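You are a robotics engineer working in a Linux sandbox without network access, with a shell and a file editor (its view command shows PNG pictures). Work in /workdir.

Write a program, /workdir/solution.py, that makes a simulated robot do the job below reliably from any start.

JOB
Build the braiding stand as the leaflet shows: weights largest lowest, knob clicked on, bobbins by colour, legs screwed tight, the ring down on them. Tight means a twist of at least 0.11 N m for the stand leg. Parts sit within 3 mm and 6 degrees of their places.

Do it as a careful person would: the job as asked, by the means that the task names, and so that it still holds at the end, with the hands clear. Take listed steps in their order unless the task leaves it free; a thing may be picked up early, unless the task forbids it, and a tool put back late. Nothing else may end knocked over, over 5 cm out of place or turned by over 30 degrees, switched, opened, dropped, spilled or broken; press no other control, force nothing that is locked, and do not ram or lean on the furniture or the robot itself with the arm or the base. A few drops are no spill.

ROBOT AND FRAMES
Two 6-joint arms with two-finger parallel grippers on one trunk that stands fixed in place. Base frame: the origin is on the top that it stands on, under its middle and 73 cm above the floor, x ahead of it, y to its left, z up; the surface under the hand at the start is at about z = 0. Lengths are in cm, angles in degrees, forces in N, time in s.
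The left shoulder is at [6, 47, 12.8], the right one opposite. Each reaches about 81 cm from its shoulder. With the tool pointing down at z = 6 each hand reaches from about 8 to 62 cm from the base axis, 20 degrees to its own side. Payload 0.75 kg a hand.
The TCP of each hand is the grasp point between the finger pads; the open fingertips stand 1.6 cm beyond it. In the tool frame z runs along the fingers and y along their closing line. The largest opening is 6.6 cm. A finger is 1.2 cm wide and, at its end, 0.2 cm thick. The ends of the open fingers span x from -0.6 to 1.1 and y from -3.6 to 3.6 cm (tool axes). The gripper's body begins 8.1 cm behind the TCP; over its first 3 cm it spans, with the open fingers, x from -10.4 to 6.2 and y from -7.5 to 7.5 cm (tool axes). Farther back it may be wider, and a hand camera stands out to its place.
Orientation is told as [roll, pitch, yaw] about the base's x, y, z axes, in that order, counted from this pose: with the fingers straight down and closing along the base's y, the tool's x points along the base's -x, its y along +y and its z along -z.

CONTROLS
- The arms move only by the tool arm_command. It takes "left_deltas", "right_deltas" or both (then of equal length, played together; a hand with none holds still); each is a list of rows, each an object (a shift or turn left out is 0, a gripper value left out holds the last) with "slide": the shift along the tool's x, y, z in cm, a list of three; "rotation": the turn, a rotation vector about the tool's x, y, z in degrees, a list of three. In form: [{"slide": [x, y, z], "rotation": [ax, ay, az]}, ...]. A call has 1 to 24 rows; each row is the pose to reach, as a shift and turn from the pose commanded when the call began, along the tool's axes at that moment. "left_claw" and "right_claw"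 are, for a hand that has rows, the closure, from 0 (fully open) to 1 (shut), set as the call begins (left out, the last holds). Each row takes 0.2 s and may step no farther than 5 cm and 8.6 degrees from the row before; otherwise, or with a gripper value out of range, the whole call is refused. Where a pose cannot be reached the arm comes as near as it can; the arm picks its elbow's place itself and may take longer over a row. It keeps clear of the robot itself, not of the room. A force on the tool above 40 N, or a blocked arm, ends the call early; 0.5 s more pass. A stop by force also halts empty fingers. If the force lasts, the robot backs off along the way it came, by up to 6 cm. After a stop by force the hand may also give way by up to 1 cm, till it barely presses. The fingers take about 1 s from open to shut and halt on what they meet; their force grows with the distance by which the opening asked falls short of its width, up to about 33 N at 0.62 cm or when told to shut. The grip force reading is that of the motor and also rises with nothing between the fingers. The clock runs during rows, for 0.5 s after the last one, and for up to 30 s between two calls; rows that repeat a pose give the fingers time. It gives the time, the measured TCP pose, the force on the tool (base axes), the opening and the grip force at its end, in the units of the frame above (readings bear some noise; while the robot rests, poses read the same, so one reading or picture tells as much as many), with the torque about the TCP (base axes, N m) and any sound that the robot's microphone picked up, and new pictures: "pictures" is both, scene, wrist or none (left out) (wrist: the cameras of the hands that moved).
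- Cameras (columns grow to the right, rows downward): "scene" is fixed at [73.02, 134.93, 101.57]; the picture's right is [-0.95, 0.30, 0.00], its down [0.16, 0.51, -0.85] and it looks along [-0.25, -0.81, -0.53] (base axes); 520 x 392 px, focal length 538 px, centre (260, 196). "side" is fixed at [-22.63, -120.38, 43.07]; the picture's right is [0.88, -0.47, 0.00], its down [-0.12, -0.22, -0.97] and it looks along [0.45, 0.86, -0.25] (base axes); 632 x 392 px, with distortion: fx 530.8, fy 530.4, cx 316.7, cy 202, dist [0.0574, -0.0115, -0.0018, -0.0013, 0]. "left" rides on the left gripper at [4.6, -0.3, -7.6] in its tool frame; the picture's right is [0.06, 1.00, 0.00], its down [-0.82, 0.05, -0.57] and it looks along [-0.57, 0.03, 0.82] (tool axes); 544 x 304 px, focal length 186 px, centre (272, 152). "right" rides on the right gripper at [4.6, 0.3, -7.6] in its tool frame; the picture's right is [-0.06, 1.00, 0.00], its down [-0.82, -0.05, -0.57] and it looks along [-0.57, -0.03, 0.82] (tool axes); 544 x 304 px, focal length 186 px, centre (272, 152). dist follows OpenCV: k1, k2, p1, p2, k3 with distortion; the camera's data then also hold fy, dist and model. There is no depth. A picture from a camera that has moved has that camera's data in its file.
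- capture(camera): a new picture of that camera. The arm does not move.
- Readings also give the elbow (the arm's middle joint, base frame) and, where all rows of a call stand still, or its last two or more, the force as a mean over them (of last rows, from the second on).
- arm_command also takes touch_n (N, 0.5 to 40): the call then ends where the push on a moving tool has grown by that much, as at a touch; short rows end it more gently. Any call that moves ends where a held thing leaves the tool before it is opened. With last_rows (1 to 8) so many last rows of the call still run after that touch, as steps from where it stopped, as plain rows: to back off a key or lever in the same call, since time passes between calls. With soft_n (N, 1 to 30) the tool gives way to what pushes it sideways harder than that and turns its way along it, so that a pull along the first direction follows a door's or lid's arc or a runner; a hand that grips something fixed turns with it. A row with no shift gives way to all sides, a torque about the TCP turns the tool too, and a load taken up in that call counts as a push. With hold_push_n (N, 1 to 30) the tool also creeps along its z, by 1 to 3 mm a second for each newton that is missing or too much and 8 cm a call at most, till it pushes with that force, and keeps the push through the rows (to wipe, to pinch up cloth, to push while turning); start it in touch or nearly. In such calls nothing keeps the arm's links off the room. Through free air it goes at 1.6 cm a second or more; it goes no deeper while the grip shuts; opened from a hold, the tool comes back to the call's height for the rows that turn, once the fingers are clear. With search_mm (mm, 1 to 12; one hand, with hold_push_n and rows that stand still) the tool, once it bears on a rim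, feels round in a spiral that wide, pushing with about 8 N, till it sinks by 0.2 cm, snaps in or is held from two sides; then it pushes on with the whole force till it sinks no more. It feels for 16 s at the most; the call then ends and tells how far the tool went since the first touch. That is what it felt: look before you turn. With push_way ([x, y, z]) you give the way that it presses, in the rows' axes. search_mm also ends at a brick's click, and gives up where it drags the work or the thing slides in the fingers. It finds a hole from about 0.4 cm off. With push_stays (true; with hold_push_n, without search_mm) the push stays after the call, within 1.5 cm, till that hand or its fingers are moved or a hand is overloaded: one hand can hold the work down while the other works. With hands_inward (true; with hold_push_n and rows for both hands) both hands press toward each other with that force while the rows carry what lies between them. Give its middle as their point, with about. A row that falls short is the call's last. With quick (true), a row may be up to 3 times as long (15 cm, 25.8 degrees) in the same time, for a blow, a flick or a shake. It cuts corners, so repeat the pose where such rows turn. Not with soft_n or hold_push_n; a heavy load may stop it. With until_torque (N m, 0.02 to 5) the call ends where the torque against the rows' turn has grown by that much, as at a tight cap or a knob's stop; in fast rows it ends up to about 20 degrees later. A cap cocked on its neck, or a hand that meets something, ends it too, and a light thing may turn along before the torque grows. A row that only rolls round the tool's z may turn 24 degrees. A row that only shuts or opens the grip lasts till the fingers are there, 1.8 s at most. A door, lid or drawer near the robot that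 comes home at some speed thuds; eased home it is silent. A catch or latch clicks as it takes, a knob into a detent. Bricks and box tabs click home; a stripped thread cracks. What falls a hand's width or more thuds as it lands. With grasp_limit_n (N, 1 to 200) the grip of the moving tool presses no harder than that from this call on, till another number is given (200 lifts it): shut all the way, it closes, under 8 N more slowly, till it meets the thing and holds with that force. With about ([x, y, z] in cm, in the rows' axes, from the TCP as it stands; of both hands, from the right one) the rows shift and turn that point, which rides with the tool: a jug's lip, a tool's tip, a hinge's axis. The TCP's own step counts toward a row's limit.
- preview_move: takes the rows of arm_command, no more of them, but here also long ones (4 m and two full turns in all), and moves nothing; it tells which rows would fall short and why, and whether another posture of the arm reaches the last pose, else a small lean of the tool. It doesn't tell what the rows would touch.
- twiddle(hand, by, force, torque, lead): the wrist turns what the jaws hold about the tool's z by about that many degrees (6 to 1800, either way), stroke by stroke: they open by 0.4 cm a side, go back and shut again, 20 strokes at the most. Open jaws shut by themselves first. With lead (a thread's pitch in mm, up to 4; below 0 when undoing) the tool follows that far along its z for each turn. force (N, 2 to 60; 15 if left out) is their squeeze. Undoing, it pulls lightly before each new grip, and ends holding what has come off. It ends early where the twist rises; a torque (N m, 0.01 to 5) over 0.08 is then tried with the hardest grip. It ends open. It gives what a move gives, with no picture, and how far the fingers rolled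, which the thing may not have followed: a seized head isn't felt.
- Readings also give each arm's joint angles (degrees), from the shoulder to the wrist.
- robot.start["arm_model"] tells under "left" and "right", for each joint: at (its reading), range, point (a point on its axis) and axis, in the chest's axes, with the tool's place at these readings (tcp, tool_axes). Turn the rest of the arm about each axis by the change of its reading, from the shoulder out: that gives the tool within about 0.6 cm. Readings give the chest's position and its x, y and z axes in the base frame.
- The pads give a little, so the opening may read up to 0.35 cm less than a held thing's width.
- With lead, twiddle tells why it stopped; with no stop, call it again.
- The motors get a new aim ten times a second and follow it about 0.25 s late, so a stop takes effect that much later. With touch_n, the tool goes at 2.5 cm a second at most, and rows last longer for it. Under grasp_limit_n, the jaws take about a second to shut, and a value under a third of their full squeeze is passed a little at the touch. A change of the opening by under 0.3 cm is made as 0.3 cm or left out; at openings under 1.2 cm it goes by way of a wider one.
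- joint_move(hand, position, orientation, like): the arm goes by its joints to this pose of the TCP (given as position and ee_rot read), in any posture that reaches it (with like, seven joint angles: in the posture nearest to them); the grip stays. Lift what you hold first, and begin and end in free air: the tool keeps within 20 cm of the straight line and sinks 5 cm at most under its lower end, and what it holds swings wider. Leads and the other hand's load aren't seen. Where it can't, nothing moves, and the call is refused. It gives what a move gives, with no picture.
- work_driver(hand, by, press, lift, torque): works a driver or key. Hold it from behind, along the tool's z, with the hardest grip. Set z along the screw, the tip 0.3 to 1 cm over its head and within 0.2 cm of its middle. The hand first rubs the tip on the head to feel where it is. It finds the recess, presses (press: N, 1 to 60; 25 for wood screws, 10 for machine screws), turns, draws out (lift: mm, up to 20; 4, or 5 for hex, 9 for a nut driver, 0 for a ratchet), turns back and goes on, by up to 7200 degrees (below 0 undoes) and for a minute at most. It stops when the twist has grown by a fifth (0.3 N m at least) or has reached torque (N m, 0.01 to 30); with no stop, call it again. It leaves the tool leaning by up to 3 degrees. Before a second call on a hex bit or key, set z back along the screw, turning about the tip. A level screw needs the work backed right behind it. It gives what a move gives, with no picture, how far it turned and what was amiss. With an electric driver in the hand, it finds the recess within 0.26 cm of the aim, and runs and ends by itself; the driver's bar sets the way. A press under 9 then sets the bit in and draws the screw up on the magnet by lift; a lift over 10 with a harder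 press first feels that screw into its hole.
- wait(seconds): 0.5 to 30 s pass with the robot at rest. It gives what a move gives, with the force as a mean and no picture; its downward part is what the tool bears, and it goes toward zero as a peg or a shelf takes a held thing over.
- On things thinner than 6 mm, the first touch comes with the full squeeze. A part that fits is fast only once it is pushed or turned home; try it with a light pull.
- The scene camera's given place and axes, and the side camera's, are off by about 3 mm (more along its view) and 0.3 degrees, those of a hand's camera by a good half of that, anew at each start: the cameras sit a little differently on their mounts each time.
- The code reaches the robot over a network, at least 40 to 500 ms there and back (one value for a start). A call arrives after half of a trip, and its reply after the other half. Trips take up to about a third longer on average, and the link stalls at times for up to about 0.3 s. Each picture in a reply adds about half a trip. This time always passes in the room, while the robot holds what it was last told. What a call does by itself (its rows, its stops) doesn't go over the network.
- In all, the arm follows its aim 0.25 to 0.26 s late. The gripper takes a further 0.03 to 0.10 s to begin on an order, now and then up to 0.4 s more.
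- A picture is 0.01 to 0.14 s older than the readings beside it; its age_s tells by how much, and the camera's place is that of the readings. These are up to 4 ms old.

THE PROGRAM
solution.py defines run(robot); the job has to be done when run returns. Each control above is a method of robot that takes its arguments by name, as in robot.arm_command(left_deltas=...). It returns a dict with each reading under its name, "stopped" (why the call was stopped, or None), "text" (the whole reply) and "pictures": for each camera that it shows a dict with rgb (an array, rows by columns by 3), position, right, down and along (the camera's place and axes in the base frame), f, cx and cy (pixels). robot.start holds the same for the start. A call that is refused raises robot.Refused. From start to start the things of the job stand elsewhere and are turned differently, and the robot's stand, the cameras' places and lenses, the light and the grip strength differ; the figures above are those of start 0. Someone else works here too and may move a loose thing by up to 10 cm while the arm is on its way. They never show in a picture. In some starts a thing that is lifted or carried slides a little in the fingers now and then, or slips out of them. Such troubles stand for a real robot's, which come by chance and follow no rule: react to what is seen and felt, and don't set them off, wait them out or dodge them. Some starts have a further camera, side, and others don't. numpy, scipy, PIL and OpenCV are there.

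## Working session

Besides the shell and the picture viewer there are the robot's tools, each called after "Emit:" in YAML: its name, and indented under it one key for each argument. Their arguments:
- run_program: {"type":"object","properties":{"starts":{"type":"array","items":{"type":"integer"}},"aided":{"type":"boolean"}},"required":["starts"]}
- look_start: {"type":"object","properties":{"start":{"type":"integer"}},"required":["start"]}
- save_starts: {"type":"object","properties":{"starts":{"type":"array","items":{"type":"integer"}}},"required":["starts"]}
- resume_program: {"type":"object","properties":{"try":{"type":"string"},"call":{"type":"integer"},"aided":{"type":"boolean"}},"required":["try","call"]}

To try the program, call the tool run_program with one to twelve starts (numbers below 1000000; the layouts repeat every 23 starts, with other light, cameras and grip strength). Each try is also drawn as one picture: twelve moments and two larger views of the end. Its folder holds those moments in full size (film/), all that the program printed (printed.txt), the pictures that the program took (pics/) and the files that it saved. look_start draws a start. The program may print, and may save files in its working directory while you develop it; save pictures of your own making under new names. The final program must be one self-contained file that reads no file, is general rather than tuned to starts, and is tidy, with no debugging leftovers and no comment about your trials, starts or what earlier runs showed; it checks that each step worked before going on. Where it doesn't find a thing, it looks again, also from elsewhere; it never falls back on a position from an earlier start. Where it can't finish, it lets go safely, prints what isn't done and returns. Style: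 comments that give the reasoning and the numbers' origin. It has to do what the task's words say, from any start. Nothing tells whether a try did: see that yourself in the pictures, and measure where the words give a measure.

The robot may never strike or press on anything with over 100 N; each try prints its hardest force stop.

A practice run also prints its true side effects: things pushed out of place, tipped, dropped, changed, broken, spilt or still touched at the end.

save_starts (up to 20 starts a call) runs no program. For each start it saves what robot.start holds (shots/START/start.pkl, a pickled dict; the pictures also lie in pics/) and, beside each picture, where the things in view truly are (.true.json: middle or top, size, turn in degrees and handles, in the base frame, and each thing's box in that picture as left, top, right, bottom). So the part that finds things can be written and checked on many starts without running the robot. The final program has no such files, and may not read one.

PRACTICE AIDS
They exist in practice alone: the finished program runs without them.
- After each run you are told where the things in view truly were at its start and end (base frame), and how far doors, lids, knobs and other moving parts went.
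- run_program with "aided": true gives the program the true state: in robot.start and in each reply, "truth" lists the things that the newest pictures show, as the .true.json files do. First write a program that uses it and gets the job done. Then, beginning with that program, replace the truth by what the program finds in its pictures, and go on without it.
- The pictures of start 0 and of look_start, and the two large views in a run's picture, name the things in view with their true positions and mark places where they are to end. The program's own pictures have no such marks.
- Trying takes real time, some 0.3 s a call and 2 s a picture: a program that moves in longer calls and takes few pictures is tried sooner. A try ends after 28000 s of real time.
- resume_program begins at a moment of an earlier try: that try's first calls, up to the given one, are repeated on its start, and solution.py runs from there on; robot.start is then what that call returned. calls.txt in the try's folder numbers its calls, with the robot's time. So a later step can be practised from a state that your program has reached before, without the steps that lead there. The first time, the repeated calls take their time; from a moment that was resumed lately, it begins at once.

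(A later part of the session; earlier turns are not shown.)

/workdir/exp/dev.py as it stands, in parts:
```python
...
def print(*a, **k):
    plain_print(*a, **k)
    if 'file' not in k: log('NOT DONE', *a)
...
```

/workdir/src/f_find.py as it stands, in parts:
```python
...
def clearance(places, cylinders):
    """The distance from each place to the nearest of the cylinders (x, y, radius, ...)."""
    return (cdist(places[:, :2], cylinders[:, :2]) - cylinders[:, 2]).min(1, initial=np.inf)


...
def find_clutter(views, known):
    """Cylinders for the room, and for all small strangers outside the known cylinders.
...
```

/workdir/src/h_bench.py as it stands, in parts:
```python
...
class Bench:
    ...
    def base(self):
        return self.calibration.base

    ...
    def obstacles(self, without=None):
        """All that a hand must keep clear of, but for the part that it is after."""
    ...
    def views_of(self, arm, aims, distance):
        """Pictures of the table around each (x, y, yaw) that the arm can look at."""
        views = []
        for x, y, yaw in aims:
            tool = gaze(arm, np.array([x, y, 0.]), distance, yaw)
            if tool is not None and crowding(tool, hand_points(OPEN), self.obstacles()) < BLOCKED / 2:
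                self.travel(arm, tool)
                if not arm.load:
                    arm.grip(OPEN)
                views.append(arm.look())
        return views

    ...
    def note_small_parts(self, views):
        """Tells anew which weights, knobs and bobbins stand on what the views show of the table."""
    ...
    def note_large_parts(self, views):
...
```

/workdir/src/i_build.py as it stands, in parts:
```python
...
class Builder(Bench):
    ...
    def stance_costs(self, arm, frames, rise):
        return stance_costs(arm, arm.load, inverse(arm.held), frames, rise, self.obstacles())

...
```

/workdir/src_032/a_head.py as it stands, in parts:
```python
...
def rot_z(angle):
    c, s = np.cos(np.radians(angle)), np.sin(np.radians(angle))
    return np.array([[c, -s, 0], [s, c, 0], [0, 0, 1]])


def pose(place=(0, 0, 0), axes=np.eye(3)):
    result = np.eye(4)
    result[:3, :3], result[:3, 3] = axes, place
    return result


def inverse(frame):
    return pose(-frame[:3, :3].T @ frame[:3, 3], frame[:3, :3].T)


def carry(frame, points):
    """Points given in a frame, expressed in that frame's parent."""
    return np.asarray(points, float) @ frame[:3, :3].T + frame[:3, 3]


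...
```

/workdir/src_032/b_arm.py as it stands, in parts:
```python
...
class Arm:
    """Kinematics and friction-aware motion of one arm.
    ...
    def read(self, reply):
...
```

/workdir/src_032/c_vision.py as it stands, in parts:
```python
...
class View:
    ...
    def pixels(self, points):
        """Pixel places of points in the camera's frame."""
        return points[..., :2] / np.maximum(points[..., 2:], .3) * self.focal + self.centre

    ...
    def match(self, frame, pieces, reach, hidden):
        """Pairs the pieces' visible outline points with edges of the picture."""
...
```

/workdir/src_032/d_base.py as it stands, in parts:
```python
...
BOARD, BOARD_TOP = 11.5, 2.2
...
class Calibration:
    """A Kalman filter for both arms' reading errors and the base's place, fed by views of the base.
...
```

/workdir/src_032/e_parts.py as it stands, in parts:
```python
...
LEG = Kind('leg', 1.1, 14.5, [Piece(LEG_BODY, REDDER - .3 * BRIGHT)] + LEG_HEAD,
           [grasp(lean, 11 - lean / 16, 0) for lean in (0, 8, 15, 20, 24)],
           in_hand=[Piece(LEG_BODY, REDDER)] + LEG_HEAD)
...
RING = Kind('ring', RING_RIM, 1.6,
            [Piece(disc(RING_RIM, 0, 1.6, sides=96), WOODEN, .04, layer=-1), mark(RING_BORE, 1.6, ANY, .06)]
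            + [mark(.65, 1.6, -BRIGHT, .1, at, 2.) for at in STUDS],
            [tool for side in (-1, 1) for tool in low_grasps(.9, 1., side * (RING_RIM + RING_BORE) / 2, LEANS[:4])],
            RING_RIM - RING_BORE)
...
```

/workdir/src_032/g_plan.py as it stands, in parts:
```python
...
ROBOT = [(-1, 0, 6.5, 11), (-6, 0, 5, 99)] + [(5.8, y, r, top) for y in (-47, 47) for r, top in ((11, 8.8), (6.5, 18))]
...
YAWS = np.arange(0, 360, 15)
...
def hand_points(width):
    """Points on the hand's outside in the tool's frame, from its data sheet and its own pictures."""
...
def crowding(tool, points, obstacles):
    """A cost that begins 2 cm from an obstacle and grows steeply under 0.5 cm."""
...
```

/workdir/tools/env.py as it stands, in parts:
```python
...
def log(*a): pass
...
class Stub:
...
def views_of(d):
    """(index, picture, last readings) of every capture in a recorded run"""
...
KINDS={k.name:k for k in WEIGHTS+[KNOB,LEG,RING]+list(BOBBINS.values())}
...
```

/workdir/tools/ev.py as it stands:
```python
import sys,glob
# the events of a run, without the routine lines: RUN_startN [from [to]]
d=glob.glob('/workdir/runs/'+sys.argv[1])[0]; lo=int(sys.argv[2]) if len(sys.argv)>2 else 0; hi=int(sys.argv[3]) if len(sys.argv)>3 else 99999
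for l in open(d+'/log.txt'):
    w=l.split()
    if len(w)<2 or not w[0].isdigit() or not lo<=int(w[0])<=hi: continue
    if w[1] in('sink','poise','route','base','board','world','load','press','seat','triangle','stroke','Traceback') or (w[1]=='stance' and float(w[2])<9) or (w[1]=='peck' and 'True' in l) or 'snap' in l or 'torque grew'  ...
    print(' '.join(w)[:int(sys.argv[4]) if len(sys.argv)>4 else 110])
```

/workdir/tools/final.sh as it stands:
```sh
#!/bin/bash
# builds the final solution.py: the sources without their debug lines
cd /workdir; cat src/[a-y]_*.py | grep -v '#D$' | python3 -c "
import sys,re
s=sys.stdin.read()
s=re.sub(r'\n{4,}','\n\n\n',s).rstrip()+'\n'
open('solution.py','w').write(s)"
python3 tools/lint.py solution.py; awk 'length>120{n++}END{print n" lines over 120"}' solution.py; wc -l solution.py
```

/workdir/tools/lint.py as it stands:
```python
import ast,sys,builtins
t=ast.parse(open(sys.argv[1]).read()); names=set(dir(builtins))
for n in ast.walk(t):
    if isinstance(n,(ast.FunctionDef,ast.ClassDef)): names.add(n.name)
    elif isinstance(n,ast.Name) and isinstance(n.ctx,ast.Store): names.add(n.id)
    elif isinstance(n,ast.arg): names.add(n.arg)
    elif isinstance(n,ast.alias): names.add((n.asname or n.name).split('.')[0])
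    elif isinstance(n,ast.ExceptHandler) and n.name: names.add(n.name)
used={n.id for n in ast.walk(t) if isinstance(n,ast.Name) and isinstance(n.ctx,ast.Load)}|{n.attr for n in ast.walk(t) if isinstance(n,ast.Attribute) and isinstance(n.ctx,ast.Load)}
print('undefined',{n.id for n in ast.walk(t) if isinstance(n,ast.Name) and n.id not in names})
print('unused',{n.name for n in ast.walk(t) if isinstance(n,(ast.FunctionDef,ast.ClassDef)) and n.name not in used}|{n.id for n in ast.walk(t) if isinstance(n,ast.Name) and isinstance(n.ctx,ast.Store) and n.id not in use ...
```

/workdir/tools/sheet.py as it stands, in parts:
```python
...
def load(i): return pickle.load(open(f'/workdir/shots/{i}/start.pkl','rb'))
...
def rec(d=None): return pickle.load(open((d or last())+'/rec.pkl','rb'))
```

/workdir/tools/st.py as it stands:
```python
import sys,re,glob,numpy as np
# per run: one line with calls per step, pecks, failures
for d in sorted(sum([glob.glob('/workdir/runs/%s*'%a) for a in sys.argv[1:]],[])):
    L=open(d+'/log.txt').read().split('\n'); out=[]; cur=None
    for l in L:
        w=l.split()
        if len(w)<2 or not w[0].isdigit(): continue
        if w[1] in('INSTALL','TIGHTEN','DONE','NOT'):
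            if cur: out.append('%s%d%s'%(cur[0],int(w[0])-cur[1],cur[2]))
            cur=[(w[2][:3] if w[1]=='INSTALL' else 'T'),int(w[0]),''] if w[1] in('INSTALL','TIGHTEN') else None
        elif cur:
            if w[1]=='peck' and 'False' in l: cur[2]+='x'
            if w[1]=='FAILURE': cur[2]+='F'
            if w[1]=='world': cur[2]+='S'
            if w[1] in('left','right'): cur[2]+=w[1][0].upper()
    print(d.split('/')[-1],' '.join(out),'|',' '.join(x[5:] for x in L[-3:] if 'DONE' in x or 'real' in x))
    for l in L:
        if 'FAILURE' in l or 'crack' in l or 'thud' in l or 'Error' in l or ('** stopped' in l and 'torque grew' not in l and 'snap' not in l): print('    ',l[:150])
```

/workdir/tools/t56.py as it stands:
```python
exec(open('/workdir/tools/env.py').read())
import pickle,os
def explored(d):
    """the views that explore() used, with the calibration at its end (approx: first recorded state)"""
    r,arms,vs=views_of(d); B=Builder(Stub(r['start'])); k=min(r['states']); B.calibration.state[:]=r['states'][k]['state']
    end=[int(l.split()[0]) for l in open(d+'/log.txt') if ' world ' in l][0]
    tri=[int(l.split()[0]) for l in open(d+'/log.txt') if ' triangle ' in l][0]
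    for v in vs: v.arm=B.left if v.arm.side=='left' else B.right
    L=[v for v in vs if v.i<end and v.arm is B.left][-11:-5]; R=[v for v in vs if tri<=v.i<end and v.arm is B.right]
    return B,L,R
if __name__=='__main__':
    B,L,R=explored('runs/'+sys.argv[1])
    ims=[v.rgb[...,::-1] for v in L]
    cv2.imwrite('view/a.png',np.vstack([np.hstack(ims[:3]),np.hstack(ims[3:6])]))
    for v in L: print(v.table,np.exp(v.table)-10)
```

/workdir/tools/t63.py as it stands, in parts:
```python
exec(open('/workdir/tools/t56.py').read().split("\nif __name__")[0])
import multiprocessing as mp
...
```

```bash
cd /workdir; cp -r src src_034; tools/final.sh; cp solution.py final_034.py; grep -c . runs/034_start*/printed.txt | tr '\n' ' '; grep -E "FAILURE|stray|landed" runs/034_start*/log.txt | cut -c1-200; python3 tools/mg.py 034 | grep -vE "far -next|width"; python3 tools/st.py 034 | tail -30 | cut -c1-220
```

```text
undefined set()
unused {'run', '__init__', '_'}
3 lines over 120
2106 solution.py
runs/034_start112/printed.txt:0 runs/034_start113/printed.txt:0 runs/034_start114/printed.txt:0 runs/034_start115/printed.txt:0 runs/034_start116/printed.txt:0 runs/034_start117/printed.txt:0 runs/034_start118/printed.txt:0 runs/034_start119/printed.txt:0 runs/034_start120/printed.txt:0 runs/034_start121/printed.txt:0 runs/034_start122/printed.txt:0 runs/034_start123/printed.txt:0 runs/034_start112/log.txt: 316 FAILURE the right arm fell short of a pose
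runs/034_start112/log.txt: 325 FAILURE the right arm fell short of a pose
runs/034_start113/log.txt: 793 FAILURE the left arm was stopped: stopped in row 5 (left hand): the held thing left the tool; the commanded pose is now the measured one
runs/034_start116/log.txt: 105 FAILURE the right arm was stopped: stopped in row 5 (right hand): the held thing left the tool; the commanded pose is now the measured one
board first                n  12 med 0.88 low 0.55(120) 0.81(123) 0.82(122) 0.84(113) 0.86(112)
board later                n  17 med 0.85 low 0.73(113) 0.74(120) 0.78(120) 0.82(114) 0.82(116)
close blue bobbin          n  24 med 0.92 low 0.77(119) 0.86(118) 0.87(112) 0.89(112) 0.89(115)
close green bobbin         n  24 med 0.93 low 0.84(119) 0.87(116) 0.90(117) 0.90(122) 0.91(113)
close knob                 n  13 med 0.96 low 0.89(116) 0.95(119) 0.96(112) 0.96(113) 0.96(114)
close large weight         n  13 med 0.96 low 0.89(117) 0.92(118) 0.93(119) 0.93(121) 0.94(115)
close largest weight       n  12 med 0.94 low 0.87(121) 0.90(116) 0.90(118) 0.90(123) 0.91(117)
close leg                  n  48 med 0.88 low 0.76(119) 0.78(119) 0.78(121) 0.80(122) 0.81(118)
close red bobbin           n  24 med 0.92 low 0.77(113) 0.81(119) 0.82(113) 0.87(116) 0.87(116)
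close ring                 n  13 med 0.84 low 0.80(112) 0.80(123) 0.82(116) 0.82(117) 0.84(113)
close small weight         n  12 med 0.96 low 0.91(112) 0.94(113) 0.94(116) 0.95(122) 0.95(123)
close smallest weight      n  13 med 0.95 low 0.86(118) 0.89(117) 0.90(116) 0.92(120) 0.92(122)
close yellow bobbin        n  24 med 0.87 low 0.74(119) 0.79(115) 0.79(118) 0.81(113) 0.83(114)
far blue bobbin            n  12 med 0.86 low 0.72(122) 0.78(116) 0.82(118) 0.83(121) 0.84(117)
far green bobbin           n  12 med 0.87 low 0.80(122) 0.81(119) 0.82(113) 0.83(116) 0.85(118)
far knob                   n  12 med 0.85 low 0.83(114) 0.84(113) 0.84(115) 0.85(112) 0.85(117)
far large weight           n  12 med 0.93 low 0.90(113) 0.91(115) 0.91(118) 0.91(119) 0.91(121)
far largest weight         n  12 med 0.91 low 0.89(122) 0.90(113) 0.90(115) 0.90(119) 0.91(116)
far leg                    n  12 med 0.86 low 0.85(112) 0.85(113) 0.86(118) 0.86(119) 0.86(120)
far red bobbin             n  12 med 0.85 low 0.73(117) 0.75(116) 0.78(115) 0.79(118) 0.80(122)
far ring                   n  12 med 1.00 low 1.00(112) 1.00(113) 1.00(114) 1.00(115) 1.00(116)
far small weight           n  12 med 0.91 low 0.88(122) 0.89(112) 0.89(114) 0.89(116) 0.89(121)
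far smallest weight        n  12 med 0.90 low 0.86(118) 0.86(119) 0.87(120) 0.88(121) 0.89(116)
far yellow bobbin          n  12 med 0.88 low 0.82(112) 0.84(119) 0.85(117) 0.87(121) 0.88(114)
load blue bobbin           n  76 med 0.90 low 0.74(122) 0.77(122) 0.77(122) 0.79(122) 0.79(122)
load green bobbin          n  75 med 0.89 low 0.69(116) 0.73(116) 0.75(115) 0.77(114) 0.77(119)
load knob                  n  26 med 0.89 low 0.70(123) 0.72(115) 0.72(120) 0.73(121) 0.75(118)
load large weight          n  36 med 0.88 low 0.74(120) 0.75(113) 0.77(118) 0.78(115) 0.78(116)
load largest weight        n  36 med 0.87 low 0.80(112) 0.80(117) 0.80(121) 0.81(113) 0.82(115)
load leg                   n 159 med 0.88 low 0.77(122) 0.78(113) 0.79(119) 0.80(122) 0.80(123)
load red bobbin            n  73 med 0.87 low 0.72(116) 0.74(119) 0.74(119) 0.75(120) 0.76(113)
load ring                  n  36 med 0.71 low 0.57(115) 0.58(112) 0.58(112) 0.58(115) 0.59(112)
load small weight          n  36 med 0.88 low 0.74(116) 0.74(123) 0.76(120) 0.77(122) 0.80(114)
load smallest weight       n  38 med 0.86 low 0.76(116) 0.76(118) 0.78(119) 0.78(122) 0.79(118)
load yellow bobbin         n  74 med 0.87 low 0.69(116) 0.70(116) 0.76(114) 0.76(114) 0.77(121)
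triangle -second           n  12 med 0.00 low -0.00(113) 0.00(114) 0.00(115) 0.00(116) -0.00(117)
triangle best              n  12 med 0.31 low 0.20(113) 0.26(117) 0.27(116) 0.28(119) 0.28(120)
twist                      n  51 med 0.20 low 0.10(113) 0.12(116) 0.13(120) 0.17(113) 0.17(123)
034_start112 lar27R lar26R sma33R sma32R kno32R yel32L yel31R red34Rx red49RFRFR gre28R gre29R blu30R blu29R leg33L T45 leg29L T46 leg32L T44 leg29L T44 rin56L | DONE real 958 cpu 87
      316 FAILURE the right arm fell short of a pose
      325 FAILURE the right arm fell short of a pose
034_start113 lar28R lar27R sma30R sma28R kno31R yel27R yel30R red28RR red29R gre27R gre26R blu29R blu30R leg34L T46 leg36Lx T47 leg30L T44 leg47Lxx T61 rin89LFSL | DONE real 1016 cpu 90
      793 ** stopped: stopped in row 5 (left hand): the held thing left the tool; the commanded pose is now the measured one heard: None
      793 FAILURE the left arm was stopped: stopped in row 5 (left hand): the held thing left the tool; the commanded pose is now the measured one
034_start114 lar31R lar28R sma27R sma30R kno31R yel50LSL yel34R red32R red30R gre25R gre26R blu29R blu31R leg29L T46 leg43Lx T45 leg30L T46 leg30L T46 rin53L | DONE real 993 cpu 87
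034_start115 lar27R lar29R sma26R sma27R kno32R yel33L yel33R red30R red31R gre30R gre26R blu31R blu31R leg32L T46 leg32L T46 leg29L T47 leg33L T44 rin41L | DONE real 939 cpu 80
034_start116 lar30R lar50RFSR sma27R sma27R kno31R yel26R yel26R red29R red31R gre24R gre28R blu34R blu29R leg27L T48 leg31L T62 leg43Lx T45 leg34L T48 rin48L | DONE real 1060 cpu 84
      105 ** stopped: stopped in row 5 (right hand): the held thing left the tool; the commanded pose is now the measured one heard: None
      105 FAILURE the right arm was stopped: stopped in row 5 (right hand): the held thing left the tool; the commanded pose is now the measured one
034_start117 lar29R lar31R sma29R sma30R kno36RR yel31R yel27R red27R red25R gre31R gre29R blu32R blu31R leg30L T46 leg30L T46 leg30L T49 leg33L T44 rin53L | DONE real 1010 cpu 82
034_start118 lar28R lar27R sma31R sma33R kno26R yel31R yel26R red27R red30R gre28R gre43RSR blu30R blu30R leg37Lx T46 leg31L T45 leg33L T49 leg49Lxx T43 rin59L | DONE real 986 cpu 87
034_start119 lar28R lar29R sma27R sma26R kno54RL yel28L yel33R red31R red32R gre31L gre40Rx blu30L blu29R leg31L T45 leg32L T49 leg32L T45 leg30L T47 rin53L | DONE real 1041 cpu 87
034_start120 lar30R lar29L sma32R sma54RL kno33R yel33L yel46Rxx red33L red30R gre32L gre32R blu31L blu29R leg33Lx T46 leg28L T44 leg28L T58 leg40Lxx T46 rin47L | DONE real 1035 cpu 89
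034_start121 lar29R lar29R sma30R sma32R kno31R yel35L yel32R red35R red31R gre34R gre29R blu31L blu34R leg27L T46 leg35L T49 leg31L T45 leg33L T47 rin54L | DONE real 998 cpu 84
034_start122 lar29R lar26R sma28R sma31R kno29R yel29R yel28R red29R red29R gre29R gre42Rxx blu63Rxxx blu36Rx leg27L T47 leg43Lx T46 leg34L T46 leg36Lx T49 rin53L | DONE real 1019 cpu 88
034_start123 lar29R lar29R sma28R sma29R kno32R yel31R yel31RR red27R red26R gre34R gre30R blu32R blu30R leg30L T46 leg39Lx T46 leg30L T44 leg42Lx T48 rin47L | DONE real 923 cpu 84
```

```bash
cd /workdir && cat > tools/t68.py <<'E'
exec(open('/workdir/tools/env.py').read())
import re
for d in sorted(glob.glob('runs/03[24]*')):
    r=rec(d); C=r['calls']; free=[];tw=[];gf=[];back=[]; side=None
    L=open(d+'/log.txt').read().split('\n')
    for l in L:
        m=re.match(r'\s*(\d+)\s+TIGHTEN (\w+)',l)
        if m: side=m[2]
        m=re.match(r'\s*(\d+)\s+stroke (\w+)',l)
        if m:
            i=int(m[1])-1; rp=C[i][2]; gf.append(rp[side+'_gripper_force'])
            if m[2]=='False': free.append(rp[side+'_torque'][2])
            else: tw.append([side[0]]+[C[i+k][2][side+'_torque'][2] for k in range(0,5)])
    if tw: print(d[14:],'grip %.0f'%np.mean(gf),'free %.3f+-%.3f'%(np.mean(free),np.std(free)),'plateau %.3f+-%.3f'%(np.mean([t[2:] for t in tw]),np.std([t[2:] for t in tw])),' '.join('%s%.2f'%(t[0],np.mean(t[2:])) for t in tw))
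E
python3 tools/t68.py; python3 tools/ev.py 034_start112 296 345 200 | cut -c1-230; grep -B3 -A8 "twist" runs/034_start113/log.txt | grep -E "stroke|twist" | tail -8
```

```text
100 grip 27 free 0.030+-0.022 plateau 0.170+-0.043 r0.17
101 grip 27 free 0.024+-0.021 plateau 0.194+-0.030 l0.20 r0.20 l0.17 l0.21
102 grip 21 free 0.017+-0.017 plateau 0.199+-0.030 l0.20 l0.17 l0.20 l0.22
103 grip 28 free 0.037+-0.019 plateau 0.159+-0.061 r0.17 r0.19 l0.19 l0.07 l0.18
104 grip 26 free 0.040+-0.015 plateau 0.219+-0.028 r0.23 r0.21 l0.21 l0.22
105 grip 26 free 0.038+-0.018 plateau 0.164+-0.041 l0.14 l0.18 l0.19 l0.15 l0.17
106 grip 27 free 0.019+-0.018 plateau 0.214+-0.041 l0.21 l0.20 l0.21 l0.23
107 grip 22 free 0.032+-0.019 plateau 0.185+-0.046 r0.22 r0.18 l0.15 l0.18
108 grip 27 free 0.022+-0.021 plateau 0.199+-0.046 r0.21 r0.18 l0.19 r0.21
109 grip 31 free 0.029+-0.025 plateau 0.217+-0.037 l0.23 r0.20 l0.20 l0.24
110 grip 23 free 0.042+-0.014 plateau 0.193+-0.034 r0.21 r0.20 l0.18 r0.17
111 grip 33 free 0.033+-0.027 plateau 0.191+-0.048 r0.19 r0.20 l0.16 l0.22
112 grip 33 free 0.019+-0.023 plateau 0.198+-0.031 r0.18 r0.20 l0.21 l0.20
113 grip 24 free 0.032+-0.022 plateau 0.169+-0.049 r0.20 r0.17 l0.18 r0.10 r0.19
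114 grip 33 free 0.028+-0.017 plateau 0.193+-0.045 r0.21 r0.19 l0.19 l0.18
115 grip 28 free 0.022+-0.022 plateau 0.215+-0.042 r0.24 r0.19 l0.23 l0.20
116 grip 24 free 0.019+-0.019 plateau 0.196+-0.052 r0.22 r0.12 r0.21 l0.21 l0.22
117 grip 33 free 0.023+-0.023 plateau 0.199+-0.042 r0.20 r0.21 l0.20 l0.18
118 grip 31 free 0.031+-0.017 plateau 0.213+-0.037 r0.22 r0.22 l0.22 l0.19
119 grip 31 free 0.032+-0.022 plateau 0.214+-0.049 l0.24 r0.22 l0.19 l0.21
120 grip 30 free 0.025+-0.015 plateau 0.192+-0.048 l0.19 l0.21 l0.13 l0.21 l0.21
121 grip 33 free 0.018+-0.016 plateau 0.201+-0.042 r0.21 r0.21 l0.17 l0.21
122 grip 33 free 0.030+-0.029 plateau 0.221+-0.040 r0.21 r0.24 l0.18 r0.25
123 grip 33 free 0.038+-0.019 plateau 0.211+-0.052 r0.19 r0.17 l0.23 r0.26
297 peck [-0. -0.] False [-0.01 0.09] [-0.04 0.12 2.32]
311 INSTALL red bobbin [-3.1 -9.21 2.2 ]
311 move 0.7 relay 0.7 [ 20.38 -44.66 -0.04] 0
311 right lean 0 [ 10.19 -27.37 157.13 -3.85 51.16 -10.11] [70.19 37.76 67.05 -3.85 76.3 6.91]
314 close red bobbin 0.88 266 [ 20.61 -44.7 0.07] 0
314 close red bobbin 0.88 266 [ 20.61 -44.7 0.07] 0
316 FAILURE the right arm fell short of a pose
321 move 1.1 relay 1.1 [ 20.61 -44.7 0.07] 0
321 right lean 0 [ 9.9 -27.03 156.66 -3.85 51.32 -10.4 ] [70.11 37.31 67.86 -3.85 75.95 6.94]
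323 close red bobbin 0.87 259 [ 20.62 -44.69 0.04] 0
323 close red bobbin 0.86 256 [ 20.62 -44.69 0.04] 0
325 FAILURE the right arm fell short of a pose
330 move 6.0 relay 6.0 [ 20.62 -44.69 0.04] 0
330 right lean 20 [ 11.83 -9.96 145.63 -5.41 65.21 -7.54] [ 76.48 46.04 54.17 -20.58 92. -60.27]
332 close red bobbin 0.98 241 [ 20.64 -44.7 -0.15] 0
332 close red bobbin 0.98 241 [ 20.64 -44.7 -0.15] 0
340 grip 2.95 [-0.12 0. -0.3 0. -1.44 -0. ]
 590   stroke True [69.4  17.2  88.23  2.18 75.41 78.22] [-0.02  0.   11.56] 2.08
 594    twist [0.15 0.23 0.17 0.11] 2.6 
 664   stroke True [-64.14  31.24  67.27   2.45  84.29  72.3 ] [-0.09 -0.02 11.25] 2.06
 668    twist [0.21 0.13 0.21 0.18] 2.9 
 757   stroke True [73.98 31.17 65.61  1.87 83.72 80.88] [-0.54  0.18 11.68] 2.04
 761    twist [0.17 0.03 0.11 0.1 ] 1.2 
 772   stroke True [  73.47   30.78   66.45    1.75   82.8  -148.42] [-0.1  -0.03 11.58] 2.08
 776    twist [0.2  0.17 0.22 0.18] 3.0 
```

```bash
cd /workdir && cat src/b_arm.py
```

```text
# ---------------------------------------------------------------- the arm

class Arm:
    """Kinematics and friction-aware motion of one arm.

    Joint vectors are (waist, shoulder, elbow, forearm roll, wrist pitch, tool roll) as the motors
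    read them. The hand truly lies elsewhere; `errors` holds what Calibration has learnt of that.
    """

    LOW = np.array([-170, -100, 19, -100, 12, -168])    # inside the joint ranges, and clear of the
    HIGH = np.array([170, 67, 165, 100, 122, 168])      # stretched elbow and the straight wrist
    # Half the band in which an aim can move without its joint following, from slow ramps.
    FRICTION = np.array([.14, .75, .42, .17, .28, .08])

    def __init__(self, robot, side):
        self.robot, self.side = robot, side
        self.mirror = np.array([1, 1, 1, 1, 1, 1] if side == 'right' else [-1, 1, 1, -1, 1, -1])
        model = robot.start['arm_model'][side]
        points = np.array(model['point'])
        self.shoulder = points[1] + robot.start['chest position']
        upper = points[3] - points[1]
        self.upper = norm(upper)
        self.forearm = norm(points[5] - points[3])
        self.hand = norm(model['tcp'] - points[5])
        # The elbow is offset, so the upper arm leans by this much at a shoulder reading of zero.
        outward = heading(model['at'][0] * self.mirror[0])
        self.crook = np.degrees(np.arctan2(upper @ outward, upper[2])) - model['at'][1]
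        self.errors = np.zeros(15)
        self.heard = ''
        self.read(robot.start)
        self.mount = inverse(self.read_pose) @ camera_pose(robot.start['pictures'][side])
        self.aim = self.q.copy()
        self.aim_known = True
        self.middle = np.zeros(6)           # of each joint's friction band, as aim minus reading
        self.middle_doubt = np.full(6, .3)  # its variance
        self.load = self.held = None        # the kind of part in the fingers, and its pose in the tool

    def chain(self, q):
        """The tool's pose for these joint angles, and its derivative by them."""
        waist = rot_z(q[0])
        forearm = waist @ rot_y(q[1] + q[2])
        rolled = forearm @ rot_z(q[3])
        axes = rolled @ rot_y(q[4]) @ rot_z(q[5])
        elbow = self.shoulder + self.upper * (waist @ rot_y(q[1] + self.crook))[:, 2]
        wrist = elbow + self.forearm * forearm[:, 2]
        tcp = wrist + self.hand * axes[:, 2]
        spin = np.array([UP, waist[:, 1], waist[:, 1], forearm[:, 2], rolled[:, 1], axes[:, 2]])
        lever = tcp - np.array([self.shoulder, self.shoulder, elbow, wrist, wrist, wrist])
        return pose(tcp, axes), np.vstack([np.radians(np.cross(spin, lever)).T, spin.T])

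    def angles(self, tool):
        """Elbow-up joint angles for a pose; beyond reach, those of the stretched arm."""
        span = tool[:3, 3] - self.hand * tool[:3, 2] - self.shoulder
        a, b = self.upper, self.forearm
        bend = np.arccos(np.clip((span @ span - a * a - b * b) / (2 * a * b), -1, 1))
        lean = (np.arctan2(norm(span[:2]), span[2])
                - np.arctan2(b * np.sin(bend), a + b * np.cos(bend)))
        q = [bearing(span), np.degrees(lean) - self.crook, np.degrees(bend) + self.crook]
        rest = (rot_z(q[0]) @ rot_y(q[1] + q[2])).T @ tool[:3, :3]
        return np.array(q + [bearing(rest[:, 2]), np.degrees(np.arccos(np.clip(rest[2, 2], -1, 1))),
                             bearing([-rest[2, 0], rest[2, 1]])])

    def joint_errors(self, q, errors):
        """True minus read joint angles: an offset each, and sag that grows with the lever."""
        lever = -self.chain(q)[1][2]
        return errors[:6] + lever * np.array([0, errors[6], errors[7], 0, errors[8], 0])

    def tool(self, q=None, errors=None):
        """Where the tool truly is at these readings."""
        q = self.q if q is None else q
        errors = self.errors if errors is None else errors
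        return self.chain(q + self.joint_errors(q, errors))[0]

    def lens(self, errors=None):
        """The camera's true pose in the tool's frame."""
        return displaced(self.mount, (self.errors if errors is None else errors)[9:])

    def readings_for(self, tool):
        """The readings at which the tool truly has this pose."""
        q = self.angles(tool)
        return q - self.joint_errors(q, self.errors)

    def margin(self, tool):
        """Degrees left to the nearest joint limit at this pose; below zero it is out of reach."""
        q = self.readings_for(tool)
        return min((q - self.LOW).min(), (self.HIGH - q).min())

    def refined(self, q, read_pose):
        """Joint readings (rounded to 0.1 degree) sharpened by a finer reading of the pose."""
        at, jacobian = self.chain(q)
        weight = 1 / np.array([.012, .012, .012, .04, .04, .04])
        rows = np.vstack([jacobian * weight[:, None], np.eye(6) / .04])
        wanted = np.r_[difference(read_pose, at) * weight, np.zeros(6)]
        return q + np.linalg.lstsq(rows, wanted, rcond=None)[0]

    def read(self, reply):
        side = self.side
        axes = Rotation.from_euler('xyz', reply[side + '_ee_rot'], degrees=True).as_matrix()
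        self.read_pose = pose(reply[side + '_position'], axes @ TOOL_DOWN)
        joints = np.delete(reply[side + '_joint angles'], 2) * self.mirror
        self.q = self.refined(joints, self.read_pose)
        self.width = reply[side + '_grip_width']
        self.force = np.array(reply[side + '_contact_force'])
        self.heard += str(reply.get('heard') or '')
        self.reply = reply

    def rows_between(self, before, aim):
        """A row may step 5 cm and 8.6 degrees, or 24 degrees if it only rolls."""
        step, joints = difference(self.chain(aim)[0], self.chain(before)[0]), abs(aim - before)
        if norm(step[:3]) < 4.8 and joints.max() < 23 and (norm(step[3:]) < 8.3 or not joints[:5].any()):
            return [aim]
        half = (before + aim) / 2
        return self.rows_between(before, half) + self.rows_between(half, aim)

    def send(self, aims, **options):
        """Plays a list of joint aims in as many rows and calls as that takes."""
        rows = [row for before, aim in zip([self.aim] + aims, aims) for row in self.rows_between(before, aim)]
        while rows:
            # Rotation vectors are ambiguous at half a turn, so a call stays under that.
            count = max(1, sum(abs(row[5] - self.aim[5]) < 170 for row in rows[:24]))
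            batch, rows = rows[:count], rows[count:]
            back = inverse(self.chain(self.aim)[0])
            steps = [back @ self.chain(q)[0] for q in batch]
            deltas = [{'slide': s[:3, 3].round(4).tolist(), 'rotation': turn_of(s[:3, :3]).round(4).tolist()}
                      for s in steps]
            self.read(self.robot.arm_command(**{self.side + '_deltas': deltas}, **options))
            self.aim = batch[-1].copy()
            if 'out of reach' in self.reply['text']:
                self.aim, self.aim_known = self.q + self.middle, False
                raise Failure(f'the {self.side} arm fell short of a pose')
            if self.reply['stopped']:       # the robot then takes the measured pose as its aim
                self.aim, self.aim_known = self.q.copy(), False
                if 'until_torque' in options:
                    return
                raise Failure(f"the {self.side} arm was stopped: {self.reply['stopped']}")

    def follow(self, path, free=True):
        """Moves through a list of joint readings; `free` says that nothing is in touch.

        Each aim leads its reading by the friction in the direction of travel, so all joints set
        off together and the tool keeps to the path. Joints that stay rest mid-band.
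        """
        start, aims = self.q.copy(), []
        way = np.zeros(6)
        for before, q in zip([start] + path[:-1], path):
            way = np.where(abs(q - before) > .02, np.sign(q - before), way)
            aims.append(q + self.middle + way * self.FRICTION)
        self.send(aims)
        # The arm's weight shifts the bands as it moves, by about a degree in 50 cm.
        self.middle_doubt += (.02 * norm(self.chain(self.q)[0][:3, 3] - self.chain(start)[0][:3, 3])) ** 2
        if free:
            self.learn_bands(way, abs(self.q - start) > .2)

    def learn_bands(self, way, moved):
        """Where a joint came to rest in free air tells where its friction band now lies."""
        self.middle_doubt += .07 ** 2
        # The motors' aim scatters by about 0.07 cm at the tool, which is much for a stretched elbow.
        scatter = .07 * norm(np.linalg.pinv(self.chain(self.q)[1])[:, :3], axis=1)
        gain = moved * self.middle_doubt / (self.middle_doubt + .12 ** 2 + scatter ** 2)
        self.middle += gain * (self.aim - self.q - way * self.FRICTION - self.middle)
        self.middle_doubt *= 1 - gain

    def relax(self):
        """Takes the push off whatever the tool touches."""
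        self.send([self.q + self.middle] * 2)

    def renew_aim(self):
        """After a stop the robot's aim is known only roughly; joint_move gives it an exact one."""
        if not self.aim_known:
            self.aim = self.q + self.middle
            at = self.chain(self.aim)[0]
            angles = Rotation.from_matrix(at[:3, :3] @ TOOL_DOWN).as_euler('xyz', degrees=True)
            with suppress(self.robot.Refused):
                self.read(self.robot.joint_move(hand=self.side, position=at[:3, 3].tolist(),
                                                orientation=angles.tolist(),
                                                like=self.reply[self.side + '_joint angles']))
                self.aim_known = True

    def tour(self, stops, pace=3.5, free=True):
        """Moves through joint readings at up to `pace` cm a row, easing in and out."""
        fine = np.vstack([np.linspace(a, b, 6, endpoint=False) for a, b in zip([self.q] + stops, stops)]
                         + stops[-1:])
        poses = [self.chain(q)[0] for q in fine]
        steps = np.array([difference(b, a) for a, b in zip(poses, poses[1:])])
        rows = np.maximum(norm(steps[:, :3], axis=1) / pace, norm(steps[:, 3:], axis=1) / 7.5)
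        rows = np.r_[0, np.cumsum(rows + 1e-6)]
        count = int(rows[-1] * np.pi / 2) + 1       # the easing's peak speed is pi / 2 of its mean
        times = rows[-1] * (1 - np.cos(np.pi * np.arange(1, count + 1) / count)) / 2
        self.follow(list(np.array([np.interp(times, rows, joint) for joint in fine.T]).T), free)

    def straight(self, goal, pace=2., free=True):
        start = self.tool()
        change = difference(goal, start)
        self.tour([self.readings_for(displaced(start, change * t)) for t in (.25, .5, .75, 1)], pace, free)

    def slopes_at(self, point):
        """Where a point of the tool is, and how it and the tool's yaw change with each joint."""
        tool, jacobian = self.tool(), self.chain(self.q + self.joint_errors(self.q, self.errors))[1]
        swing = np.radians(np.cross(jacobian[3:].T, tool[:3, :3] @ point)).T
        return carry(tool, point), np.vstack([jacobian[:3] + swing, jacobian[5]])

    def nudge(self, rise, free=False):
        """Raises or lowers the tool by the shoulder alone: the other joints stick, so it cannot stray."""
        change = rise / self.chain(self.q)[1][2, 1]
        way, start, aim = np.sign(change), self.q[1], self.aim.copy()
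        edge = self.q[1] + self.middle[1] + way * self.FRICTION[1]
        aim[1] = way * max(way * edge, way * aim[1]) + change
        self.send(list(np.linspace(self.aim, aim, 3 + int(abs(aim[1] - self.aim[1]) / .4))[1:]))
        if free and abs(self.q[1] - start) > .2:
            self.learn_bands(way, np.eye(6)[1])

    def dither(self, change):
        """Shakes the wrist's three joints to rest at changed readings.

        From rest these joints stick and then jump by half a degree. A dying shake lands within
        0.15 degrees instead, and mid-band, where they stay put while the shoulder moves.
        """
        wrist = np.array([0, 0, 0, 1, 1, .5])
        waist, middle = self.q[0], self.q + np.r_[0, 0, 0, change] + self.middle
        self.send([middle + wrist * swing for swing in (1.2, 1.2, -.9, -.9, .6, .6, -.35, -.35, 0)])
        # The waist should have stayed; if it crept along, its aim lay beyond its band.
        crept = np.sign(self.q[0] - waist) * (abs(self.q[0] - waist) > .08)
        self.middle_doubt[0] += (self.q[0] - waist) ** 2
        self.learn_bands(crept * np.eye(6)[0], np.array([abs(crept), 0, 1, 1, 1, 1]))

    def poise(self, goal, point, gap, slack):
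        """Hovers `gap` over a goal, so that a nudge down lands a point of the tool within `slack`."""
        target, shaken, coarse = carry(goal, point), False, 0
        for round_ in range(14):
            here, slopes = self.slopes_at(point)
            over = here[2] - target[2]
            miss = (target - here + slopes[:3, 1] / slopes[2, 1] * over)[:2]
            log('   poise %.2f %.2f' % (norm(miss), over))  #D
            if max(norm(miss), norm(difference(goal, self.tool())[3:5]) / 8) > .4 + .1 * coarse:
                self.follow([self.readings_for(goal) + np.eye(6)[1] * gap / slopes[2, 1]])
                shaken, coarse = False, coarse + 1
            elif not -.3 < over - gap < .4:
                self.nudge(gap - over, free=True)
            elif norm(miss) > slack + .012 * round_ or not shaken:
                yaw = difference(goal, self.tool())[5]
                self.dither(np.linalg.solve(slopes[[0, 1, 3], 3:], [*miss, yaw]).clip(-4, 4))
                shaken = True
            else:
                return

    def sink(self, point, height):
        """Nudges down till a point of the tool is under a height or bears on something.

        Two nudges without headway press with about 10 N; a part slides in the fingers at 20 N.
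        """
        level, stalls = self.slopes_at(point)[0][2], 0
        while level > height and stalls < 2:
            self.nudge(-.3)
            before, level = level, self.slopes_at(point)[0][2]
            stalls = 2 if self.force[2] > 20 else stalls + 1 if before - level < .07 else 0
            log('   sink %.2f F %.0f' % (level, self.force[2]))  #D
        return level <= height

    def press(self, force):
        """Presses harder, some 4 N a nudge, till a catch snaps or the force is reached."""
        with suppress(Failure):     # the robot's own stop at 40 N may end it too
            for _ in range(8):
                if 'snap' not in self.heard and self.force[2] < force:
                    self.nudge(-.3)
                    log('   press', self.tool()[2, 3], self.force, self.heard)  #D

    def grip(self, width):
        """Opens or shuts to a width; zero squeezes with the full force."""
        width = min(width, OPEN)
        if abs(self.width - width) > .15 or width == 0:
            rows = 3 + int(abs(self.width - width) * .8)
            self.send([self.aim] * rows, **{self.side + '_claw': 1 - width / OPEN})

    def has_lost_load(self):
        return self.width < self.load.width - .9 or 'left the tool' in str(self.reply['stopped'])

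    def look(self):
        picture = self.robot.capture(camera=self.side)['pictures'][self.side]
        self.q = self.refined(self.q, camera_pose(picture) @ inverse(self.mount))
        return View(picture, self)
```

```bash
cd /workdir && python3 - <<'E'
exec(open('/workdir/tools/env.py').read())
for d in sorted(glob.glob('runs/03[0-4]*')):
    L=[l for l in open(d+'/log.txt') if 'fell short' in l and 'FAILURE' in l]
    if not L: continue
    r=rec(d); C=r['calls']; arms={k:Arm(Stub(r['start']),k) for k in ('left','right')}
    for l in L:
        i=int(l.split()[0])-1; rp=C[i][2]; side='left' if 'left' in l else 'right'; a=arms[side]; a.read(rp)
        t=rp['text']; j=t.find('out of reach'); print(d[5:],i,side,a.q,a.read_pose[:3,3],a.width,'|',t[max(0,j-60):j+200].replace('\n',' '))
        print('    crowding',crowding(a.read_pose,hand_points(a.width),np.array(ROBOT)))
E
```

```text
031_start87 305 right [ 39.38 -16.42 141.79  -9.19  79.24 162.92] [ 18.44 -40.86   7.94] 4.99 | 2, 79.2, 162.9] right_elbow: [3.9, -48.79, 43.3] right hand out of reach, approached as far as the arm can: row 1 (row 1: the arm would meet the robot's body; short by 1.0 cm and 3.0 degrees) right joints allow a turn about the tool's z of: [10.0, 0.0] chest p
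    crowding 2.6728601355152497
031_start87 313 right [ 38.48 -15.99 140.79 -10.03  79.82 160.92] [ 19.06 -41.02   8.24] 6.6 |  79.8, 160.9] right_elbow: [3.99, -48.62, 43.29] right hand out of reach, approached as far as the arm can: row 15 (row 15: the arm would meet the robot's body; short by 0.3 cm and 1.0 degrees) right joints allow a turn about the tool's z of: [10.0, 0.0] chest
    crowding 1.079575729846846
031_start87 320 right [ 38.21 -16.22 140.86  -9.8   79.64 160.9 ] [ 19.05 -41.     8.25] 6.6 | , 79.6, 160.9] right_elbow: [3.92, -48.59, 43.3] right hand out of reach, approached as far as the arm can: row 22 (row 22: the arm would meet the robot's body; short by 0.3 cm and 1.0 degrees) right joints allow a turn about the tool's z of: [10.0, 0.0] chest
    crowding 1.046469546868667
032_start110 325 right [ 23.83 -29.1  156.82   0.1   52.61  -6.41] [ 19.   -41.23   3.59] 5.0 | 1, 52.6, -6.4] right_elbow: [-2.6, -50.82, 41.9] right hand out of reach, approached as far as the arm can: row 4 (row 4: the arm would meet the robot's body; short by 0.5 cm and 0.0 degrees) right joints allow a turn about the tool's z of: [20.0, 0.0] chest p
    crowding 1.078978794946297
034_start112 315 right [  9.72 -29.51 155.07  -3.08  55.98 -10.68] [ 20.24 -45.46   4.45] 4.98 |  56.0, -10.7] right_elbow: [-3.5, -48.61, 41.81] right hand out of reach, approached as far as the arm can: row 4 (row 4: the arm would meet the robot's body; short by 0.8 cm and 0.0 degrees) right joints allow a turn about the tool's z of: [30.0, 0.0] chest p
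    crowding 4.4094206821808575
034_start112 324 right [ 10.2  -29.1  155.02  -3.58  55.98 -10.1 ] [ 20.23 -45.5    4.37] 4.98 | , 56.0, -10.1] right_elbow: [-3.19, -48.7, 41.9] right hand out of reach, approached as far as the arm can: row 4 (row 4: the arm would meet the robot's body; short by 0.8 cm and 0.0 degrees) right joints allow a turn about the tool's z of: [30.0, 0.0] chest p
    crowding 4.898884021228514
```

```bash
cd /workdir && cat tools/t55.py; grep -h " move " runs/03[24]*/log.txt | awk '{c=$3; r=$5; m=(c<r)?c:r; if (m>4) print}' | sort -k3 -n | tail -30
```

```text
exec(open('/workdir/tools/env.py').read())
# plan for the weight in the corner of start 86
import pickle
r,arms,vs=views_of('runs/031_start86'); B=Builder(Stub(r['start'])); st=r['states'][88]; B.calibration.state[:]=st['state']
for v in vs: v.arm=B.left if v.arm.side=='left' else B.right
ex=[v for v in vs if v.i<64]; B.ceiling=None
B.note_large_parts([v for v in ex if v.arm is B.left][1:7]); sv=[v for v in ex if v.arm is B.left][1:7]+[v for v in ex if v.arm is B.right][6:]
B.note_small_parts(sv); B.room,B.strangers=find_clutter(sv,np.vstack([B.obstacles(),(*B.base[:2,3],BOARD,0)]))
for kind,seat,top in ((WEIGHTS[1],(0,0,3.4),ROD_TOP),(BOBBINS['red'],(3.1,9.21,2.2),PIN_TOP),(KNOB,(0,0,7),ROD_TOP)):
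  for at in ((64.7,-23.7),(66,-28),(65,-35),(58,-21.5),(68,-30)):
    B.loose=[p for p in B.loose if p.place[0]<55]; p=Part(kind,pose((*at,0)),1); B.loose.append(p)
    t=time.time(); part,m,direct=B.plan([p],np.array(seat),top)
    print(kind.name,at,'%.1f'%m.cost,direct,m.arm and ('lean %.0f'%(180-tilt_of(m.hold)),m.arm.readings_for(m.source@m.hold),m.target[:3,3]),'%.1fs'%(time.time()-t))
 181  move 4.9 relay 4.9 [ 43.46 -10.3    0.03] 0
 402  move 5.0 relay 5.0 [ 25.63 -33.44  -0.  ] 0
  93  move 5.1 relay 5.1 [ 60.03 -24.37   0.07] 0
 118  move 5.1 relay 5.1 [  5.51 -24.02   0.11] 0
 393  move 5.2 relay 5.2 [ 16.65 -21.04   0.1 ] 0
 411  move 5.2 relay 5.2 [ 19.53 -17.98  -0.02] 0
 149  move 5.3 relay 5.3 [ 24.89 -33.92  -0.01] 0
 191  move 5.3 relay 5.3 [ 49.02 -17.09  -0.04] 0
 298  move 5.4 relay 5.4 [ 32.57 -19.38  -0.03] 0
 323  move 5.4 relay 5.4 [40.02 -7.56 -0.01] 0
 423  move 5.4 relay 5.4 [ 13.48 -19.1    0.06] 0
 408  move 5.5 relay 5.5 [ 32.22 -38.7   -0.03] 0
 123  move 5.7 relay 5.7 [  9.8  -18.09   0.06] 0
 269  move 5.7 relay 5.7 [ 26.42 -29.04   0.01] 0
 147  move 5.9 relay 5.9 [ 56.08 -27.11  -0.04] 0
 119  move 6.0 relay 6.0 [ 22.97 -47.36   0.11] 0
 198  move 6.0 relay 6.0 [ 60.5  -26.68   0.02] 0
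 330  move 6.0 relay 6.0 [ 20.62 -44.69   0.04] 0
 408  move 6.0 relay 6.0 [ 29.58 -18.86  -0.01] 0
  64  move 6.1 relay 6.1 [ 40.72 -20.74  -0.03] 0
 331  move 6.2 relay 6.2 [ 19.2  -41.04  -0.1 ] 0
 158  move 6.4 relay 6.4 [ 40.95 -12.8    0.02] 0
 420  move 6.5 relay 6.5 [ 12.07 -26.05  -0.03] 0
 410  move 6.6 relay 6.6 [ 19.38 -19.01   0.  ] 0
 420  move 6.8 relay 6.8 [ 28.09 -17.54  -0.03] 0
 308  move 7.3 relay 10.0 [ 10.15 -34.93  -0.08] 0
 440  move 41.9 relay 44.9 [18.  19.   1.4] 0
 174  move 46.6 relay 18.0 [ 55.69 -21.29  -0.03] 0
 157  move 47.0 relay 16.8 [ 63.33 -17.08  -0.03] 0
 544  move 53.6 relay 56.8 [21.35 24.68  0.11] 0
```

```bash
cd /workdir && cat > tools/t69.py <<'E'
exec(open('/workdir/tools/t56.py').read().split("\nif __name__")[0])
import multiprocessing as mp
B,L,R=explored('runs/'+sys.argv[1]); B.note_large_parts(L); B.note_small_parts(R+L); B.ceiling=None
B.room,B.strangers=find_clutter(R+L,np.vstack([B.obstacles(),(*B.base[:2,3],BOARD,0)])); B.loose=[p for p in B.loose if p.kind in (LEG,RING)]
obs=B.obstacles(); xs=np.arange(-4,72,2.); ys=np.arange(-58,12,2.)
def cost(a):
    kind,x,y=KINDS[a[0]],a[1],a[2]
    if clearance(np.array([[x,y]]),np.vstack([[(-1,0,4.5,11),(5.8,-47,10,8.8)],B.room-(0,0,4.5,0)*(B.room[:,2:3]>5)-(0,0,2,0)*(B.room[:,2:3]<5),[(*B.base[:2,3],BOARD,0)]]))[0]<kind.radius: return -1
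    fr=[pose((x,y,0),rot_z(w)) for w in YAWS]; best=np.inf
    for arm in ([B.right] if y<-10 else B.arms):
        for hold in kind.grasps:
            best=min(best,stance_costs(arm,kind,hold,fr,3,obs).min())
            if best<3: return best
    return best
if __name__=='__main__':
    ims=[]
    with mp.Pool(2) as p:
        for k in ('largest weight','red bobbin'):
            c=np.reshape(p.map(cost,[(k,x,y) for y in ys[::-1] for x in xs],16),(len(ys),len(xs)))
            o=np.zeros(c.shape+(3,),np.uint8); o[c<0]=(90,90,90); o[(c>=0)&(c<7)]=(200,255,200); o[(c>=7)&(c<22)]=(0,255,255); o[(c>=22)&(c<44)]=(0,140,255); o[c>=44]=(0,0,255)
            o=cv2.resize(o,None,fx=14,fy=14,interpolation=cv2.INTER_NEAREST)
            for x in range(0,71,10): cv2.putText(o,str(x),(int((x+4)*7),12),0,.4,(255,0,0))
            for y in range(-50,11,10): cv2.putText(o,str(y),(0,int((10-y)*7+10)),0,.4,(255,0,0))
            ims.append(cv2.copyMakeBorder(o,0,0,0,4,0))
    cv2.imwrite('view/a.png',np.hstack(ims))
E
time python3 tools/t69.py 034_start120
```

```text
real	0m49.727s
user	1m26.712s
sys	0m0.275s
```

View /workdir/view/a.png

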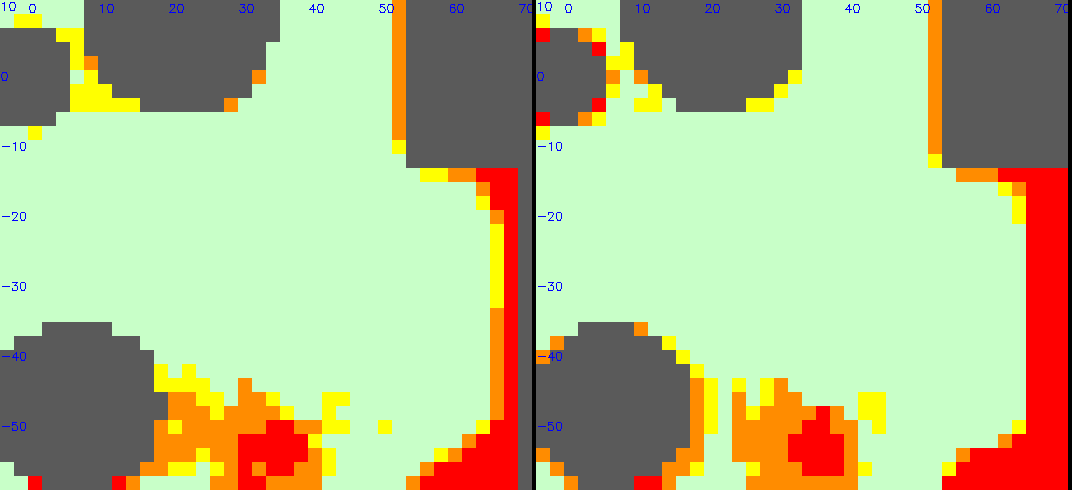

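```bash
cd /workdir && cat > tools/t70.py <<'E'
exec(open('/workdir/tools/env.py').read())
import multiprocessing as mp,pickle
# rectified leaflet from the best hand view of a run
def work(d):
    r,arms,vs=views_of(d); k=min(r['states']); st=r['states'][k]['state']; C=Calibration([arms['left'],arms['right']]); C.state[:]=st
    out=[o for o in pickle.load(open('/tmp/clutter.pkl','rb'))]
    b=C.base[:3,3]; best=None
    for v in vs:
        cam=v.camera; 
        p=carry(inverse(cam),np.array([[58,b[1]+y,z] for y in (-20,20) for z in (2,26)])); px=v.pixels(p)
        ok=(px>0).all() and (px<(544,304)).all() and (p[:,2]>1).all()
        a=cv2.contourArea(cv2.convexHull(px.astype(np.float32)))*(1 if ok else 0)
        if best is None or a>best[0]: best=(a,v)
    return d,best[0],best[1].rgb
if __name__=='__main__':
    ds=['runs/034_start115','runs/034_start116']
    with mp.Pool(2) as p: o=p.map(work,ds)
    print([(a,b) for a,b,c in o]); cv2.imwrite('view/a.png',np.hstack([c for a,b,c in o]))
E
ls shots | wc -l; ls shots/3/pics; python3 - <<'E'
import cv2,numpy as np,glob,os
ims=[]
for s in range(23):
    im=cv2.imread(f'/workdir/shots/{s}/pics/'+sorted(f for f in os.listdir(f'/workdir/shots/{s}/pics') if 'scene' in f and f.endswith('png'))[0])
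    im=cv2.resize(im,(270,200)); cv2.putText(im,str(s),(0,15),0,.5,(0,0,255),2); ims.append(im)
ims.append(ims[0]*0)
cv2.imwrite('/workdir/view/a.png',np.vstack([np.hstack(ims[k:k+6]) for k in range(0,24,6)]))
E
```

```text
43
000_left.json
000_left.png
000_left.true.json
000_right.json
000_right.png
000_right.true.json
000_scene.json
000_scene.png
000_scene.true.json
000_side.json
000_side.png
000_side.true.json
```

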